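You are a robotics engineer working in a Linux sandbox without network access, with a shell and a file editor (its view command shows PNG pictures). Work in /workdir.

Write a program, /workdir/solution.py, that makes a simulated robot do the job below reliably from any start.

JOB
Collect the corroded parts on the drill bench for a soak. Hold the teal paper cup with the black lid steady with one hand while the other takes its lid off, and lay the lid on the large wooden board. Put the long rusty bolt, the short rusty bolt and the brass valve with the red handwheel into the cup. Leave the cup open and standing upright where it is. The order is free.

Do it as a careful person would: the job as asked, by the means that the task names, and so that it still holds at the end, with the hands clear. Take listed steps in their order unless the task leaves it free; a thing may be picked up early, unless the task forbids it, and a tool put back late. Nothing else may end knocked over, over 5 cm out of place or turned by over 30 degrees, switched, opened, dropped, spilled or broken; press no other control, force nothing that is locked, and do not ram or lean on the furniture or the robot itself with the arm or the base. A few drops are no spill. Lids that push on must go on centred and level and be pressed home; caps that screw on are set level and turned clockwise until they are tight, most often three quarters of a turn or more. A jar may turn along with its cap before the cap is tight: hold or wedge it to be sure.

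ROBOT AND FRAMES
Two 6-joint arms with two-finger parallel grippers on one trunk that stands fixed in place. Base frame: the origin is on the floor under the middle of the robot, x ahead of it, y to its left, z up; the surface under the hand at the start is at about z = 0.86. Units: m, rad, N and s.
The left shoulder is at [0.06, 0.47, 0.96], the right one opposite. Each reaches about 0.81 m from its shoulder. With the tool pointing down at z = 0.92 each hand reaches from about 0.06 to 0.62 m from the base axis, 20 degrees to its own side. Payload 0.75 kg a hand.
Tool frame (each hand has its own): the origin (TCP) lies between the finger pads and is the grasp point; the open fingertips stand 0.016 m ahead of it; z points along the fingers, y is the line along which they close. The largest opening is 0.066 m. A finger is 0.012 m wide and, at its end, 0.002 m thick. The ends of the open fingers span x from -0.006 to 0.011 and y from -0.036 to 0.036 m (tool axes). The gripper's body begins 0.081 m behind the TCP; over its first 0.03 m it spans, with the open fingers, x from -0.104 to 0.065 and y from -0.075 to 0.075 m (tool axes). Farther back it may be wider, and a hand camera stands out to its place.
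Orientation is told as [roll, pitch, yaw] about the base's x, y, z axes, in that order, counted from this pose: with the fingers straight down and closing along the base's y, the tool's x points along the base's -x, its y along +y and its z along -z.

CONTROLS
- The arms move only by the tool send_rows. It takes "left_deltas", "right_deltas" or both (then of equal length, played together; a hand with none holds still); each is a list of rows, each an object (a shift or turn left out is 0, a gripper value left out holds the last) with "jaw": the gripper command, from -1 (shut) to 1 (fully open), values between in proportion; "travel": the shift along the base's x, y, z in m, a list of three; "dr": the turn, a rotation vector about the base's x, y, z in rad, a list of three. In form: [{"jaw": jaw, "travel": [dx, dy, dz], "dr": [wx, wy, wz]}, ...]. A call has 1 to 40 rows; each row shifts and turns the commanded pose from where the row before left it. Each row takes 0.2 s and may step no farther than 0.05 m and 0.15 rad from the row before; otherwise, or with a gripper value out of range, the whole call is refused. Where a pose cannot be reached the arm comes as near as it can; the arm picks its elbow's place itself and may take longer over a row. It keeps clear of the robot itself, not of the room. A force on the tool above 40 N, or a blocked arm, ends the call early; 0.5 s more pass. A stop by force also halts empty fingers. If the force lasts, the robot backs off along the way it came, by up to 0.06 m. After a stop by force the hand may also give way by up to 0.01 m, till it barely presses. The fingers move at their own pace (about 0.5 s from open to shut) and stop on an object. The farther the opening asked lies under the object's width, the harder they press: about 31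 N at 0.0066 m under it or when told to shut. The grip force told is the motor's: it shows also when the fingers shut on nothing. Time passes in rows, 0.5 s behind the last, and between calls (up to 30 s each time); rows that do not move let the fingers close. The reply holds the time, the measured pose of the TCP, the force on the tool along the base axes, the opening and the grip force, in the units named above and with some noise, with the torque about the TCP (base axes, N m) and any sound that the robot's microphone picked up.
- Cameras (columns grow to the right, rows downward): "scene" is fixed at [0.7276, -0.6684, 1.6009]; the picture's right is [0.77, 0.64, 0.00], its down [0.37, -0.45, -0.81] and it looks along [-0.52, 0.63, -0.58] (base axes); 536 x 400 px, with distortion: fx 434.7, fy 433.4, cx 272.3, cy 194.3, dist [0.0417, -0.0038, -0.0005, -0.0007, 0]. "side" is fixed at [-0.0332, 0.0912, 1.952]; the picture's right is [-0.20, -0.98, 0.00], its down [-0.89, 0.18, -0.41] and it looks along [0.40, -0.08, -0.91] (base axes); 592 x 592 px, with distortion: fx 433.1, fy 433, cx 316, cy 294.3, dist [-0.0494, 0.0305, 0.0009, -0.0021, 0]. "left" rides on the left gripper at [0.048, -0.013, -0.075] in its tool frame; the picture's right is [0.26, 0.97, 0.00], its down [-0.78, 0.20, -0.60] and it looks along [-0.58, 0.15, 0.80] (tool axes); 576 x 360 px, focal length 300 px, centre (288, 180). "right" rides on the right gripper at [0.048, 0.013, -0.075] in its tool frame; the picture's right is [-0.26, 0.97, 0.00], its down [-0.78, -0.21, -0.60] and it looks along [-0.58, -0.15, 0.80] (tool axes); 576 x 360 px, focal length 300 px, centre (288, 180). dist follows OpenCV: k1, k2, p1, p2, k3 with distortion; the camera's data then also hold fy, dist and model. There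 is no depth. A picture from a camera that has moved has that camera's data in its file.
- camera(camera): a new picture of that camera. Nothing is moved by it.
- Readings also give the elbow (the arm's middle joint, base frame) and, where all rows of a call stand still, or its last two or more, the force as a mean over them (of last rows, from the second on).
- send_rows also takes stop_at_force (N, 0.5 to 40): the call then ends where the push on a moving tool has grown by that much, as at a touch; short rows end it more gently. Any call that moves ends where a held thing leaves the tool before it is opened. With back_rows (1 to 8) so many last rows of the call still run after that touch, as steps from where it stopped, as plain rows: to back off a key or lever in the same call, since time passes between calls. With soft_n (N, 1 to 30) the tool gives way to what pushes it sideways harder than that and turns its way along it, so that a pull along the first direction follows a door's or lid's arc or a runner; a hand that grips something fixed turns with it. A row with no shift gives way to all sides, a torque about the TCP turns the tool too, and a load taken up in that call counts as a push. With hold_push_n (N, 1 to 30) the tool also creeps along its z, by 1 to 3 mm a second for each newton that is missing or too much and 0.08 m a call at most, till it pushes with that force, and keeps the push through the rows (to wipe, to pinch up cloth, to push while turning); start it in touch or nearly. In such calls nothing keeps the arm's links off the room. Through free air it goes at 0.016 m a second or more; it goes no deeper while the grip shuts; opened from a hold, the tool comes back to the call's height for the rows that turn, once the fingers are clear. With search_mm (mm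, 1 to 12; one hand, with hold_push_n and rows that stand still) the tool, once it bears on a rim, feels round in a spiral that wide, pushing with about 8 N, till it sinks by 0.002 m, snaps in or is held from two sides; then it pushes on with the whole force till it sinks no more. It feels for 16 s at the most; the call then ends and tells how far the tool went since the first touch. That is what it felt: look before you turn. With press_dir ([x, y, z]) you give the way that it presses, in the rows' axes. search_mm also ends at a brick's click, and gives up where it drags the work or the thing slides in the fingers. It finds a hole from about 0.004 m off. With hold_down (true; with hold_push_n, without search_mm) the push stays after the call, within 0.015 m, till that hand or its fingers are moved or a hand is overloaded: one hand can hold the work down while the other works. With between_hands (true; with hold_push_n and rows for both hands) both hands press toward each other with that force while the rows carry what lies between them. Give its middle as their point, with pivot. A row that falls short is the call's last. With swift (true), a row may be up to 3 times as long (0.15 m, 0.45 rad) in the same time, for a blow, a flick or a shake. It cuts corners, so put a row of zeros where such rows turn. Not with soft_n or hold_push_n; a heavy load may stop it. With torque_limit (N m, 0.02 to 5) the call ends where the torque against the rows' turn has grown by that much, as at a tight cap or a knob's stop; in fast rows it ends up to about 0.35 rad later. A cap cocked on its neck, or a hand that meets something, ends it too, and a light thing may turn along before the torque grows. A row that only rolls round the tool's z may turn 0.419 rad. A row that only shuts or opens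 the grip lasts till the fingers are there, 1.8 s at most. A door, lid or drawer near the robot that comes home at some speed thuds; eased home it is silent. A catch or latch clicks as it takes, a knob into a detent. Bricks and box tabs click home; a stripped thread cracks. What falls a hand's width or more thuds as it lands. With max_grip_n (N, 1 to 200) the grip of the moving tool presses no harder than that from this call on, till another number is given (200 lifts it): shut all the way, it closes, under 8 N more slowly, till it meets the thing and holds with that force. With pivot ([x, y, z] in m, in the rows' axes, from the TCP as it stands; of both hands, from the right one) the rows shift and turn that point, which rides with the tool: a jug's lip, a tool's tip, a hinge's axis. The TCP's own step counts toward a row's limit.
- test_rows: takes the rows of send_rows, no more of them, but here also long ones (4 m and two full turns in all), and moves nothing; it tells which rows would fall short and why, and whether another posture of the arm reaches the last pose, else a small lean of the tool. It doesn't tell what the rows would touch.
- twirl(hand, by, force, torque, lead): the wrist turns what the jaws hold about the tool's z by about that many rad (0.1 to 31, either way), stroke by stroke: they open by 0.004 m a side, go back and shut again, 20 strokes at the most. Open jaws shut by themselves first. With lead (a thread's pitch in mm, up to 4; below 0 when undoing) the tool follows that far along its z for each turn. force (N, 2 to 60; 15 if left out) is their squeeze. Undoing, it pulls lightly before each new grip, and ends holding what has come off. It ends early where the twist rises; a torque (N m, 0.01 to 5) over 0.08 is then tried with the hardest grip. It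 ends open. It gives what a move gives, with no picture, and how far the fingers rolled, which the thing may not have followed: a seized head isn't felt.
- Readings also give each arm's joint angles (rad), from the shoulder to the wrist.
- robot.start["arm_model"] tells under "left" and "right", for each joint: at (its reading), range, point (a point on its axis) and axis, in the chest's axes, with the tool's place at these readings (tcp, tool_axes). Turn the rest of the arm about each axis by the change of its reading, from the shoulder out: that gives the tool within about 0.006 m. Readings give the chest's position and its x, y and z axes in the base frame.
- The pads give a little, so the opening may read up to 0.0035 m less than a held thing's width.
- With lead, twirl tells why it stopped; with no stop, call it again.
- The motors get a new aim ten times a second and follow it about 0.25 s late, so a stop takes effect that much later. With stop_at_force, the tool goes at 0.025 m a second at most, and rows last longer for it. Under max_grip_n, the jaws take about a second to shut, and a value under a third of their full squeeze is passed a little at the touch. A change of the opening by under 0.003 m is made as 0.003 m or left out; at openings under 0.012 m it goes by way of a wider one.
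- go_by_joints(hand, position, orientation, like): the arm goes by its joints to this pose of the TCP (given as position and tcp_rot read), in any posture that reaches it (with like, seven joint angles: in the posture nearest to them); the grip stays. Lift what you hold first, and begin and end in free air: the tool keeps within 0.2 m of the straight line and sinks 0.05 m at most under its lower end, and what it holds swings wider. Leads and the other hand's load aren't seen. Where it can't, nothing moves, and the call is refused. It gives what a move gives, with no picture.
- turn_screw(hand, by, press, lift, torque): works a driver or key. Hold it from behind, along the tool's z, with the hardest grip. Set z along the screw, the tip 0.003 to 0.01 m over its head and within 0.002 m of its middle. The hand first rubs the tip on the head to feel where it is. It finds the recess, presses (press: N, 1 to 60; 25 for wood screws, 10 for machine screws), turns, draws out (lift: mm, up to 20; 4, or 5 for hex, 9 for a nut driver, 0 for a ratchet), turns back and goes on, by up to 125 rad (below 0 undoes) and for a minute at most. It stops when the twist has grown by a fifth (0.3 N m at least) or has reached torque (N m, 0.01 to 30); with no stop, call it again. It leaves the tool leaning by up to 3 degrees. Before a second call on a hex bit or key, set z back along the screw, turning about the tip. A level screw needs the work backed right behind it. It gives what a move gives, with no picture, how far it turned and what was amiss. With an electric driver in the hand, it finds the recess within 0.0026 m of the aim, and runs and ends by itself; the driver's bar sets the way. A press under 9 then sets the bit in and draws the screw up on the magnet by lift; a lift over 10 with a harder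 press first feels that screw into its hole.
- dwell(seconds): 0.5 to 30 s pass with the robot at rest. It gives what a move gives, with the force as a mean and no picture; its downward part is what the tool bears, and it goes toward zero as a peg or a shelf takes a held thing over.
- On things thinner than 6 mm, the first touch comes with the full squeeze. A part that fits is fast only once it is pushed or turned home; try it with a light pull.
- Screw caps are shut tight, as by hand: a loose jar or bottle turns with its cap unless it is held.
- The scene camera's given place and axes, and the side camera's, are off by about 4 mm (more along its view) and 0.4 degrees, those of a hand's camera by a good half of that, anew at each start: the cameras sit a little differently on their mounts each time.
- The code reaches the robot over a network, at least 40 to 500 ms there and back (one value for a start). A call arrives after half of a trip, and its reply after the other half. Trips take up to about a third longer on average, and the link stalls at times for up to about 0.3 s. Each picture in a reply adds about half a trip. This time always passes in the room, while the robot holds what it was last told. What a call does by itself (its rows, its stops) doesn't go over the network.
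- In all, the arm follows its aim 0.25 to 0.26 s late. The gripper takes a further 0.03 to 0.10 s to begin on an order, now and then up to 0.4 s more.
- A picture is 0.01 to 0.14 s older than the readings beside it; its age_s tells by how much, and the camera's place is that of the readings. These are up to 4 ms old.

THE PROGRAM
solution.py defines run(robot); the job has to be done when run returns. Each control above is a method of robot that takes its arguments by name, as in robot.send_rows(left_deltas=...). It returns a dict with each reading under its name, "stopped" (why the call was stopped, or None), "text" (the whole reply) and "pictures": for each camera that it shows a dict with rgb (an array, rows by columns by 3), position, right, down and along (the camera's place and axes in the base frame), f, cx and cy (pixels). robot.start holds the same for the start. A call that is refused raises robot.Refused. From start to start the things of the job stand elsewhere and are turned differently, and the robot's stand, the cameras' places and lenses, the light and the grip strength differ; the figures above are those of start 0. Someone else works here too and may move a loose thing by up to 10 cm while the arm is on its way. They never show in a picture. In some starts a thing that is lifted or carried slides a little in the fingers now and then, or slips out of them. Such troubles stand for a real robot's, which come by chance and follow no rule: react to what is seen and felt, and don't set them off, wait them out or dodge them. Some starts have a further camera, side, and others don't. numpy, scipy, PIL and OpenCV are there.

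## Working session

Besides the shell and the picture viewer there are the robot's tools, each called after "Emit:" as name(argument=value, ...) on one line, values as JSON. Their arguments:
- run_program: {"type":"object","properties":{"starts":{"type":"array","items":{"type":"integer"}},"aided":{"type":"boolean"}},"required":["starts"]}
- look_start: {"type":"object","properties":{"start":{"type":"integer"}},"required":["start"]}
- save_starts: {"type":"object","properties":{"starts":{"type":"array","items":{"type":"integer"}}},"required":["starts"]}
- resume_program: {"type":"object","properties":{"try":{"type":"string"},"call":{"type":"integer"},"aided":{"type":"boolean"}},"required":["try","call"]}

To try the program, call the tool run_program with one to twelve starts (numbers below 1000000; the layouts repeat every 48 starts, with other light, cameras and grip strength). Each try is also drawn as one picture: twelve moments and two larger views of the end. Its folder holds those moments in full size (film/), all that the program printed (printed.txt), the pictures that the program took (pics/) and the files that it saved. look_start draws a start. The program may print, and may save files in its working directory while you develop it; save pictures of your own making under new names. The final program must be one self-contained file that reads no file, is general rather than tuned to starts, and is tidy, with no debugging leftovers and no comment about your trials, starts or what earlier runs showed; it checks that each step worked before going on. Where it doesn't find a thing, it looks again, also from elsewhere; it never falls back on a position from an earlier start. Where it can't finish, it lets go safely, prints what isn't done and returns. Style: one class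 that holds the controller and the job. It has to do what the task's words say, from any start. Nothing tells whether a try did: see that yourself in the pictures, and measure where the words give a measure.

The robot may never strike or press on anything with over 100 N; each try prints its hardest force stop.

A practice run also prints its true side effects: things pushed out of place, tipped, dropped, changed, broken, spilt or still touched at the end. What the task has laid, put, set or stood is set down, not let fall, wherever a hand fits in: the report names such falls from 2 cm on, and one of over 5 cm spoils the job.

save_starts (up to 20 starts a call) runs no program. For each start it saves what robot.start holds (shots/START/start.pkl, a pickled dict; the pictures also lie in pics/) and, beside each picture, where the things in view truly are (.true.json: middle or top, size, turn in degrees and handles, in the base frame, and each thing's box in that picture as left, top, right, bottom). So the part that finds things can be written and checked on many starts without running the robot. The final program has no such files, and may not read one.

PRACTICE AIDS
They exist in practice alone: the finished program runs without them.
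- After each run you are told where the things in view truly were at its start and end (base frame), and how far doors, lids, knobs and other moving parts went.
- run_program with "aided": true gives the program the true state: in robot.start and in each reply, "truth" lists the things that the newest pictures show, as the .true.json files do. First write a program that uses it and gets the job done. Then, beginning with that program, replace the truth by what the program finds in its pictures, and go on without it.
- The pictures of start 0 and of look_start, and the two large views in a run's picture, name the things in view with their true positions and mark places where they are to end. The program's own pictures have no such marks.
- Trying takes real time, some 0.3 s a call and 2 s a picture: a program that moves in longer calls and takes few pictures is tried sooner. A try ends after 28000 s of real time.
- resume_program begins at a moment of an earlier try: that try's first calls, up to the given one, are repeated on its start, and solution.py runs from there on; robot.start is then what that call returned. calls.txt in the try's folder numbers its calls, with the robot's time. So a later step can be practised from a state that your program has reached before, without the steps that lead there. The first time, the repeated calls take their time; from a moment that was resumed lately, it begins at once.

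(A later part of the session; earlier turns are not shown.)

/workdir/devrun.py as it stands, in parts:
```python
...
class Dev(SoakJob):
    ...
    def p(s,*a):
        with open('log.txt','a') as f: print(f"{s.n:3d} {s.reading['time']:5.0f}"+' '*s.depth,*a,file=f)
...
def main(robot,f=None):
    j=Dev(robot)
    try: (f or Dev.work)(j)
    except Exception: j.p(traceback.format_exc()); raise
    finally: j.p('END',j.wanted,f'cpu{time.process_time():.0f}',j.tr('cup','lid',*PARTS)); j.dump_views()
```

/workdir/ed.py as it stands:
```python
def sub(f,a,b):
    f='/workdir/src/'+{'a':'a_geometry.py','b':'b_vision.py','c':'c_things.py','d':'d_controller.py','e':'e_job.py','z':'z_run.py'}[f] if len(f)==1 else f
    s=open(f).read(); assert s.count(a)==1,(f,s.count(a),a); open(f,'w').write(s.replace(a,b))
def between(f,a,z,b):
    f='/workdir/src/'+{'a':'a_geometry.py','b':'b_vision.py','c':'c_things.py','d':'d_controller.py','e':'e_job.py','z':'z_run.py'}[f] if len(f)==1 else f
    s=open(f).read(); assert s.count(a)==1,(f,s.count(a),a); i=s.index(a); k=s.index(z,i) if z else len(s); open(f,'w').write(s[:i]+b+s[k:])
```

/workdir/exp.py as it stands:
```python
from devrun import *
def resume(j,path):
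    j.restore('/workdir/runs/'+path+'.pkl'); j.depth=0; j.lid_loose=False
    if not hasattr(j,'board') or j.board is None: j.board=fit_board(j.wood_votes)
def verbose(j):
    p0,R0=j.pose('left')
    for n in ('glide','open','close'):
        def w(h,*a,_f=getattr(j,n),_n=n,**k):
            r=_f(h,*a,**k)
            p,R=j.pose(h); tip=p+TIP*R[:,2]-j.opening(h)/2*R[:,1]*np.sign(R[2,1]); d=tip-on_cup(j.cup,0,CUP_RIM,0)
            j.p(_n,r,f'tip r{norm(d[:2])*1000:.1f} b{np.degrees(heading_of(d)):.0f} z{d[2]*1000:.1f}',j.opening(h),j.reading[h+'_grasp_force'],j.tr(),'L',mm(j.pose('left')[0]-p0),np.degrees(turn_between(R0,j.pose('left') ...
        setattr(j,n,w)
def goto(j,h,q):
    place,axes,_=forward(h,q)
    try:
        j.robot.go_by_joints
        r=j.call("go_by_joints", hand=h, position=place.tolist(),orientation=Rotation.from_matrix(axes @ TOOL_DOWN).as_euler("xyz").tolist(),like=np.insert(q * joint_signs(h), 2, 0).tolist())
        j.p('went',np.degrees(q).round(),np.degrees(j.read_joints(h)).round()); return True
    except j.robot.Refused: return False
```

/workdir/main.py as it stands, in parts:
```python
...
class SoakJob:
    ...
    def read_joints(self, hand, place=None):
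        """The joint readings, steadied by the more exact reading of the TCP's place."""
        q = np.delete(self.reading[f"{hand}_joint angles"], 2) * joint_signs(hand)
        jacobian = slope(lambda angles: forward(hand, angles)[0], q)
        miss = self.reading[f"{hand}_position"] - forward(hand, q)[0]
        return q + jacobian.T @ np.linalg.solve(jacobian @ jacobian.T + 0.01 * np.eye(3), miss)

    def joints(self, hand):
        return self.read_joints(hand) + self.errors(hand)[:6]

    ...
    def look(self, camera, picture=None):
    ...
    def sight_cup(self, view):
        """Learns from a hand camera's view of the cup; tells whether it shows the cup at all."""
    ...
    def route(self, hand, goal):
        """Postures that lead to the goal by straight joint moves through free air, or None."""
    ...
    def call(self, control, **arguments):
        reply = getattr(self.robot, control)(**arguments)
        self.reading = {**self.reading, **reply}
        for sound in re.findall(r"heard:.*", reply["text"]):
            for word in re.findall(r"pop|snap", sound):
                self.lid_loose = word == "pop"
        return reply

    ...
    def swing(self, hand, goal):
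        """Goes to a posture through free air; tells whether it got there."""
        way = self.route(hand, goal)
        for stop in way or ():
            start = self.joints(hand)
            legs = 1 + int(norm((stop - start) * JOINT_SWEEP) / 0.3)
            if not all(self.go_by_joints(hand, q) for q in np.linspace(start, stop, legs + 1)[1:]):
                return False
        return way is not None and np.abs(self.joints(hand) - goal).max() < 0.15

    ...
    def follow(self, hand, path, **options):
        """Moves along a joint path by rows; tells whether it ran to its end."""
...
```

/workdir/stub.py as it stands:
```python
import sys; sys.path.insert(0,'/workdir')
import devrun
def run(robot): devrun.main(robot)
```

```bash
cd /workdir && cat > solution.py <<'E'
import sys; sys.path.insert(0,'/workdir')
from exp import *
def f(j):
    resume(j,'039_start103/prep'); j.aim={h:j.read_joints(h) for h in SIDE}
    st,db=j.state.copy(),j.doubt.copy()
    def see(tag):
        j.state,j.doubt=st.copy(),db.copy(); j.p(tag,np.degrees(j.read_joints('left')).round(1)); j.sight_cup(j.look('left')); j.state,j.doubt=st.copy(),db.copy()
    j.p(np.degrees(j.read_joints('left')).round(1))
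    see('a'); see('b'); j.call('dwell',seconds=1); see('c')
    q=j.joints('left')
    for d in (-.1,-.2,-.1,0,.1,.2,.3,.4,.3,.2,.1,0,-.1):
        j.follow('left',[q+[0,0,0,d,0,-d]]); see(f'q4 {d}')
def run(robot): main(robot,f)
E
```

```text
(no output)
```

Emit:
resume_program(try="039_start103", call=52, aided=true)

```text
start 103: the program ran to its end; ended at 107 s after 30 calls; force stops 0; side effects: none; picture: runs/041_start103/film.png
truly, at the start (base frame, m): paper coffee cup middle [0.453, 0.087, 0.941], turned -113.0 degrees; long rusty bolt middle [0.363, -0.188, 0.868], turned -47.0 degrees; short rusty bolt middle [0.439, -0.362, 0.868], turned 164.0 degrees; tarnished brass valve middle [0.324, -0.388, 0.888], turned 122.0 degrees; drill vise screw middle [0.453, 0.455, 1.07], turned to -0.0 degrees (shut 0.0, open 2520.0); drill vise jaw middle [0.53, 0.455, 1.069], slid to -0.0 (shut 0.0, open 0.028); drill press switch middle [0.52, 0.455, 1.331], turned to -0.0 degrees (shut 0.0, open 50.0); drill press table middle [0.59, 0.455, 1.041], slid to 0.06 (shut 0.0, open 0.08); cup lid middle [0.453, 0.087, 1.032], turned -113.0 degrees; drill press feed lever middle [0.62, 0.369, 1.33], turned to -0.0 degrees (shut 0.0, open 160.0); table crank middle [0.72, 0.383, 1.068], turned to -0.0 degrees (shut -2160.0, open 720.0)
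truly, at the end (base frame, m): paper coffee cup middle [0.453, 0.087, 0.941], turned -113.0 degrees; long rusty bolt middle [0.363, -0.188, 0.868], turned -47.0 degrees; short rusty bolt middle [0.439, -0.362, 0.868], turned 164.0 degrees; tarnished brass valve middle [0.324, -0.388, 0.888], turned 122.0 degrees; cup lid middle [0.453, 0.087, 1.032], turned -113.0 degrees; oak board middle [0.65, -0.1, 0.875], turned 0.0 degrees; drill vise screw middle [0.453, 0.455, 1.07], turned to -0.0 degrees (shut 0.0, open 2520.0); spring clamp middle [0.296, -0.105, 0.711], turned 0.0 degrees; drill vise jaw middle [0.53, 0.455, 1.069], slid to -0.0 (shut 0.0, open 0.028); drill press table middle [0.59, 0.455, 1.041], slid to 0.06 (shut 0.0, open 0.08); pine block middle [0.55, -0.525, 0.875], turned 0.0 degrees; table crank middle [0.72, 0.383, 1.068], turned to -0.0 degrees (shut -2160.0, open 720.0)
truly, parts that move: drill vise screw turns from 0 (shut) to 2520 (open) degrees: -0 at the start, -0 to -0 on the way, -0 at the end; drill vise jaw slides from 0 (shut) to 28 (open) mm: -0 at the start, -0 to -0 on the way, -0 at the end; drill press switch turns from 0 (shut) to 50 (open) degrees: -0 at the start, -0 to -0 on the way, -0 at the end; drill press table slides from 0 (shut) to 80 (open) mm: 60 at the start, 60 to 60 on the way, 60 at the end; drill press feed lever turns from 0 (shut) to 160 (open) degrees: -0 at the start, -0 to -0 on the way, -0 at the end; table crank turns from -2160 (shut) to 720 (open) degrees: -0 at the start, -0 to -0 on the way, -0 at the end; belt cover turns from 0 (shut) to 100 (open) degrees: -0 at the start, -0 to -0 on the way, -0 at the end
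```

```bash
cd /workdir && cut -c1-110 $(ls -d runs/* | tail -1)/log.txt
```

```text
 47    84 [-52.8   3.1 136.3 -20.8 -24.8  20. ]
 47    84 a [-52.8   3.1 136.3 -20.8 -24.8  20. ]
 48    84 sight left True True 1.0 [445,72,947] [0.6 2.6] cup[453,87,941]y-113t0
 48    84 b [-52.8   3.1 136.3 -20.8 -24.8  20. ]
 49    84 sight left True True 1.0 [449,77,944] [0.5 1.7] cup[453,87,941]y-113t0
 50    86 c [-52.9   3.2 136.5 -20.3 -25.   19.5]
 51    86 sight left True False 1.0 [455,85,941] [-0. -0.] cup[453,87,941]y-113t0
 52    88 q4 -0.1 [-52.8   3.2 136.6 -24.7 -25.3  24. ]
 53    88 sight left True False 1.0 [455,85,941] [-0. -0.] cup[453,87,941]y-113t0
 54    89 q4 -0.2 [-52.9   3.2 136.7 -30.7 -25.3  30.1]
 55    89 sight left True False 1.0 [455,85,941] [-0. -0.] cup[453,87,941]y-113t0
 56    91 q4 -0.1 [-53.    3.2 136.7 -25.6 -25.   24.9]
 57    91 sight left True False 1.0 [455,85,941] [-0. -0.] cup[453,87,941]y-113t0
 58    92 q4 0 [-52.8   3.2 136.6 -18.9 -24.8  18.4]
 59    92 sight left True False 1.0 [455,85,941] [-0. -0.] cup[453,87,941]y-113t0
 60    94 q4 0.1 [-53.2   3.1 136.3 -14.7 -25.6  13.9]
 61    94 sight left True False 1.0 [455,85,941] [-0. -0.] cup[453,87,941]y-113t0
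 62    96 q4 0.2 [-52.4   3.3 136.8  -6.7 -25.4   6.4]
 63    96 sight left True False 1.0 [455,85,941] [-0. -0.] cup[453,87,941]y-113t0
 64    97 q4 0.3 [-52.6   3.3 136.8  -1.3 -25.1   1. ]
 65    97 sight left True False 1.0 [456,85,941] [-0. -0.] cup[453,87,941]y-113t0
 66    98 q4 0.4 [-53.4   3.3 136.7   2.3 -25.   -2.9]
 67    98 sight left True False 1.0 [456,85,941] [-0. -0.] cup[453,87,941]y-113t0
 68   100 q4 0.3 [-52.9   3.3 136.6  -2.6 -25.1   1.9]
 69   100 sight left True False 1.0 [455,85,941] [-0. -0.] cup[453,87,941]y-113t0
 70   102 q4 0.2 [-52.9   3.2 136.1  -8.3 -24.6   7.5]
 71   102 sight left True False 1.0 [455,85,941] [-0. -0.] cup[453,87,941]y-113t0
 72   103 q4 0.1 [-53.    3.1 136.6 -14.7 -25.4  13.9]
 73   103 sight left True False 1.0 [455,85,941] [-0. -0.] cup[453,87,941]y-113t0
 74   105 q4 0 [-52.9   3.1 136.6 -20.  -25.6  19.1]
 75   105 sight left True False 1.0 [455,85,941] [-0. -0.] cup[453,87,941]y-113t0
 76   106 q4 -0.1 [-52.8   3.2 136.6 -25.1 -25.1  24.6]
 77   106 sight left True False 1.0 [455,85,941] [-0. -0.] cup[453,87,941]y-113t0
 77   106 END ['long bolt', 'short bolt', 'valve'] cpu5 cup[453,87,941]y-113t0 lid[453,87,1032]y-113t0 long bo
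```

```bash
cd /workdir && cat > e3.py <<'E'
from ed import *
sub('d','''        """Goes to a posture through free air; tells whether it got there."""
        way = self.route(hand, goal)
        for stop in way or ():
''','''        """Goes to a posture through free air and comes to rest; tells whether it got there."""
        way = self.route(hand, goal)
        if way is None:
            return False
        for stop in way:
''')
sub('d','''        return way is not None and np.abs(self.joints(hand) - goal).max() < 0.15''','''        self.call("dwell", seconds=0.5)
        return np.abs(self.joints(hand) - goal).max() < 0.15''')
E
python e3.py; cp stub.py solution.py; python -c "import devrun"
```

```text
(no output)
```

Emit:
run_program(starts=[103,102,106,113], aided=true)

```text
start 103: the program ran to its end; ended at 632 s after 448 calls; force stops 0; side effects: brass valve on the floor; picture: runs/042_start103/film.png
truly, at the start (base frame, m): paper coffee cup middle [0.453, 0.087, 0.941], turned -113.0 degrees; long rusty bolt middle [0.363, -0.188, 0.868], turned -47.0 degrees; short rusty bolt middle [0.439, -0.362, 0.868], turned 164.0 degrees; tarnished brass valve middle [0.324, -0.388, 0.888], turned 122.0 degrees; drill vise screw middle [0.453, 0.455, 1.07], turned to -0.0 degrees (shut 0.0, open 2520.0); drill vise jaw middle [0.53, 0.455, 1.069], slid to -0.0 (shut 0.0, open 0.028); drill press switch middle [0.52, 0.455, 1.331], turned to -0.0 degrees (shut 0.0, open 50.0); drill press table middle [0.59, 0.455, 1.041], slid to 0.06 (shut 0.0, open 0.08); cup lid middle [0.453, 0.087, 1.032], turned -113.0 degrees; drill press feed lever middle [0.62, 0.369, 1.33], turned to -0.0 degrees (shut 0.0, open 160.0); table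 crank middle [0.72, 0.383, 1.068], turned to -0.0 degrees (shut -2160.0, open 720.0)
truly, at the end (base frame, m): paper coffee cup middle [0.454, 0.088, 0.941], turned -112.0 degrees; long rusty bolt middle [0.451, 0.086, 0.916], turned -29.0 degrees; short rusty bolt middle [0.469, 0.083, 0.903], turned 75.0 degrees; tarnished brass valve middle [-0.012, -0.7, 0.017], turned -42.0 degrees; drill vise screw middle [0.453, 0.455, 1.07], turned to -0.0 degrees (shut 0.0, open 2520.0); drill press switch middle [0.52, 0.455, 1.331], turned to -0.0 degrees (shut 0.0, open 50.0); drill vise jaw middle [0.53, 0.455, 1.069], slid to -0.0 (shut 0.0, open 0.028); drill press table middle [0.59, 0.455, 1.041], slid to 0.06 (shut 0.0, open 0.08); drill press feed lever middle [0.62, 0.369, 1.33], turned to -0.0 degrees (shut 0.0, open 160.0)
truly, parts that move: drill vise screw turns from 0 (shut) to 2520 (open) degrees: -0 at the start, -0 to -0 on the way, -0 at the end; drill vise jaw slides from 0 (shut) to 28 (open) mm: -0 at the start, -0 to -0 on the way, -0 at the end; drill press switch turns from 0 (shut) to 50 (open) degrees: -0 at the start, -0 to -0 on the way, -0 at the end; drill press table slides from 0 (shut) to 80 (open) mm: 60 at the start, 60 to 60 on the way, 60 at the end; drill press feed lever turns from 0 (shut) to 160 (open) degrees: -0 at the start, -0 to -0 on the way, -0 at the end; table crank turns from -2160 (shut) to 720 (open) degrees: -0 at the start, -0 to -0 on the way, -0 at the end; drill press chuck turns from 0 (shut) to 360 (open) degrees: 0 at the start, 0 to 0 on the way, 0 at the end; belt cover turns from 0 (shut) to 100 (open) degrees: -0 at the start, -0 to -0 on the way, -0 at the end
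Not done, or not seen to be: putting the valve into the cup

start 102: the program ran to its end; ended at 403 s after 303 calls; force stops 0; side effects: none; picture: runs/042_start102/film.png
truly, at the start (base frame, m): paper coffee cup middle [0.383, 0.197, 0.941], turned 81.0 degrees; long rusty bolt middle [0.412, 0.029, 0.868], turned -146.0 degrees; short rusty bolt middle [0.445, -0.244, 0.868], turned 69.0 degrees; tarnished brass valve middle [0.554, -0.187, 0.888], turned 105.0 degrees; drill vise screw middle [0.453, 0.555, 1.07], turned to -0.0 degrees (shut 0.0, open 2520.0); drill vise jaw middle [0.53, 0.555, 1.069], slid to -0.0 (shut 0.0, open 0.028); drill press chuck middle [0.585, 0.555, 1.212], turned to 0.0 degrees (shut 0.0, open 360.0); cup lid middle [0.383, 0.197, 1.032], turned 81.0 degrees; drill press table middle [0.59, 0.555, 1.041], slid to 0.06 (shut 0.0, open 0.08); drill press feed lever middle [0.62, 0.469, 1.33], turned to -0.0 degrees (shut 0.0, open 160.0); pine block middle [0.55, -0.331, 0.875], turned 0.0 degrees; table crank middle [0.72, 0.483, 1.068], turned to -0.0 degrees (shut -2160.0, open 720.0)
truly, at the end (base frame, m): paper coffee cup middle [0.384, 0.199, 0.941], turned 79.0 degrees; long rusty bolt middle [0.385, 0.199, 0.92], turned 51.0 degrees; short rusty bolt middle [0.388, 0.232, 0.992], turned -88.0 degrees; tarnished brass valve middle [0.389, 0.199, 1.021], turned 82.0 degrees; drill vise screw middle [0.453, 0.555, 1.07], turned to -0.0 degrees (shut 0.0, open 2520.0); drill vise jaw middle [0.53, 0.555, 1.069], slid to -0.0 (shut 0.0, open 0.028); drill press chuck middle [0.585, 0.555, 1.212], turned to 0.0 degrees (shut 0.0, open 360.0); drill press table middle [0.59, 0.555,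 1.041], slid to 0.06 (shut 0.0, open 0.08); drill press feed lever middle [0.62, 0.469, 1.33], turned to -0.0 degrees (shut 0.0, open 160.0)
truly, parts that move: drill vise screw turns from 0 (shut) to 2520 (open) degrees: -0 at the start, -0 to -0 on the way, -0 at the end; drill vise jaw slides from 0 (shut) to 28 (open) mm: -0 at the start, -0 to -0 on the way, -0 at the end; drill press chuck turns from 0 (shut) to 360 (open) degrees: 0 at the start, 0 to 0 on the way, 0 at the end; drill press table slides from 0 (shut) to 80 (open) mm: 60 at the start, 60 to 60 on the way, 60 at the end; drill press feed lever turns from 0 (shut) to 160 (open) degrees: -0 at the start, -0 to -0 on the way, -0 at the end; table crank turns from -2160 (shut) to 720 (open) degrees: -0 at the start, -0 to -0 on the way, -0 at the end; belt cover turns from 0 (shut) to 100 (open) degrees: -0 at the start, -0 to -0 on the way, -0 at the end
Not done, or not seen to be: laying the lid on the board; putting the valve into the cup

start 106: the program ran to its end; ended at 370 s after 270 calls; force stops 2, the hardest at 40 N; side effects: coffee cup tipped; coffee cup was pushed out of place; brass valve is still touched; picture: runs/042_start106/film.png
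truly, at the start (base frame, m): paper coffee cup middle [0.452, 0.321, 0.941], turned 45.0 degrees; long rusty bolt middle [0.343, 0.112, 0.868], turned 160.0 degrees; short rusty bolt middle [0.493, -0.053, 0.868], turned -177.0 degrees; tarnished brass valve middle [0.47, -0.206, 0.888], turned 165.0 degrees; cup lid middle [0.452, 0.321, 1.032], turned 45.0 degrees; pine block middle [0.55, -0.311, 0.875], turned 0.0 degrees; drill vise screw middle [0.453, 0.655, 1.07], turned to -0.0 degrees (shut 0.0, open 2520.0); drill press feed lever middle [0.62, 0.569, 1.33], turned to -0.0 degrees (shut 0.0, open 160.0); drill press switch middle [0.52, 0.655, 1.331], turned to -0.0 degrees (shut 0.0, open 50.0)
truly, at the end (base frame, m): paper coffee cup middle [0.542, 0.263, 0.897], turned 59.0 degrees; long rusty bolt middle [0.551, 0.269, 0.873], turned -32.0 degrees; short rusty bolt middle [0.529, 0.264, 0.872], turned -25.0 degrees; tarnished brass valve middle [0.248, -0.467, 1.196], turned -179.0 degrees; drill vise screw middle [0.453, 0.655, 1.07], turned to -0.0 degrees (shut 0.0, open 2520.0); drill press switch middle [0.52, 0.655, 1.331], turned to -0.0 degrees (shut 0.0, open 50.0); drill vise jaw middle [0.53, 0.655, 1.069], slid to -0.0 (shut 0.0, open 0.028); drill press chuck middle [0.585, 0.655, 1.212], turned to 0.0 degrees (shut 0.0, open 360.0); drill press quill middle [0.585, 0.655, 1.303], slid to -0.0 (shut 0.0, open 0.07); drill press feed lever middle [0.62, 0.569, 1.33], turned to -0.0 degrees (shut 0.0, open 160.0)
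truly, parts that move: drill vise screw turns from 0 (shut) to 2520 (open) degrees: -0 at the start, -0 to -0 on the way, -0 at the end; drill press feed lever turns from 0 (shut) to 160 (open) degrees: -0 at the start, -0 to -0 on the way, -0 at the end; drill press switch turns from 0 (shut) to 50 (open) degrees: -0 at the start, -0 to -0 on the way, -0 at the end; drill vise jaw slides from 0 (shut) to 28 (open) mm: -0 at the start, -0 to -0 on the way, -0 at the end; drill press chuck turns from 0 (shut) to 360 (open) degrees: 0 at the start, 0 to 0 on the way, 0 at the end; drill press quill slides from 0 (shut) to 70 (open) mm: -0 at the start, -0 to -0 on the way, -0 at the end; drill press table slides from 0 (shut) to 80 (open) mm: 60 at the start, 60 to 60 on the way, 60 at the end; table crank turns from -2160 (shut) to 720 (open) degrees: -0 at the start, -0 to -0 on the way, -0 at the end
Not done, or not seen to be: laying the lid on the board; putting the valve into the cup; leaving the cup upright in its place

start 113: the program ran to its end; ended at 663 s after 534 calls; force stops 4, the hardest at 40 N; side effects: coffee cup tipped; coffee cup was pushed out of place; brass valve is still touched; picture: runs/042_start113/film.png
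truly, at the start (base frame, m): paper coffee cup middle [0.519, 0.32, 0.941], turned 136.0 degrees; long rusty bolt middle [0.301, 0.17, 0.868], turned -130.0 degrees; short rusty bolt middle [0.278, -0.057, 0.868], turned -37.0 degrees; tarnished brass valve middle [0.411, -0.089, 0.888], turned -140.0 degrees; cup lid middle [0.519, 0.32, 1.032], turned 136.0 degrees; drill vise screw middle [0.403, 0.505, 1.07], turned to -0.0 degrees (shut 0.0, open 2520.0); drill press switch middle [0.47, 0.505, 1.331], turned to -0.0 degrees (shut 0.0, open 50.0); drill vise jaw middle [0.48, 0.505, 1.069], slid to -0.0 (shut 0.0, open 0.028); drill press feed lever middle [0.57, 0.419, 1.33], turned to -0.0 degrees (shut 0.0, open 160.0); drill press chuck middle [0.535, 0.505, 1.212], turned to 0.0 degrees (shut 0.0, open 360.0); drill press quill middle [0.535, 0.505, 1.303], slid to -0.0 (shut 0.0, open 0.07); drill press table middle [0.54, 0.505, 1.041], slid to 0.06 (shut 0.0, open 0.08)
truly, at the end (base frame, m): paper coffee cup middle [0.496, 0.064, 0.917], turned 126.0 degrees; long rusty bolt middle [0.493, 0.074, 0.888], turned -89.0 degrees; tarnished brass valve middle [0.238, -0.47, 1.202], turned 179.0 degrees; drill vise screw middle [0.403, 0.505, 1.07], turned to -0.0 degrees (shut 0.0, open 2520.0); drill press switch middle [0.47, 0.505, 1.331], turned to -0.0 degrees (shut 0.0, open 50.0); drill vise jaw middle [0.48, 0.505, 1.069], slid to -0.0 (shut 0.0, open 0.028); drill press chuck middle [0.535, 0.505, 1.212], turned to 0.0 degrees (shut 0.0, open 360.0); drill press quill middle [0.535, 0.505, 1.303], slid to -0.0 (shut 0.0, open 0.07); drill press table middle [0.54, 0.505, 1.041], slid to 0.06 (shut 0.0, open 0.08); drill press feed lever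 middle [0.57, 0.419, 1.33], turned to -0.0 degrees (shut 0.0, open 160.0)
truly, parts that move: drill vise screw turns from 0 (shut) to 2520 (open) degrees: -0 at the start, -0 to -0 on the way, -0 at the end; drill press switch turns from 0 (shut) to 50 (open) degrees: -0 at the start, -0 to -0 on the way, -0 at the end; drill vise jaw slides from 0 (shut) to 28 (open) mm: -0 at the start, -0 to -0 on the way, -0 at the end; drill press feed lever turns from 0 (shut) to 160 (open) degrees: -0 at the start, -0 to -0 on the way, -0 at the end; drill press chuck turns from 0 (shut) to 360 (open) degrees: 0 at the start, 0 to 0 on the way, 0 at the end; drill press quill slides from 0 (shut) to 70 (open) mm: -0 at the start, -0 to -0 on the way, -0 at the end; drill press table slides from 0 (shut) to 80 (open) mm: 60 at the start, 60 to 60 on the way, 60 at the end; table crank turns from -2160 (shut) to 720 (open) degrees: -0 at the start, -0 to -0 on the way, -0 at the end
Not done, or not seen to be: laying the lid on the board; putting the short bolt into the cup; putting the valve into the cup; leaving the cup upright in its place
```

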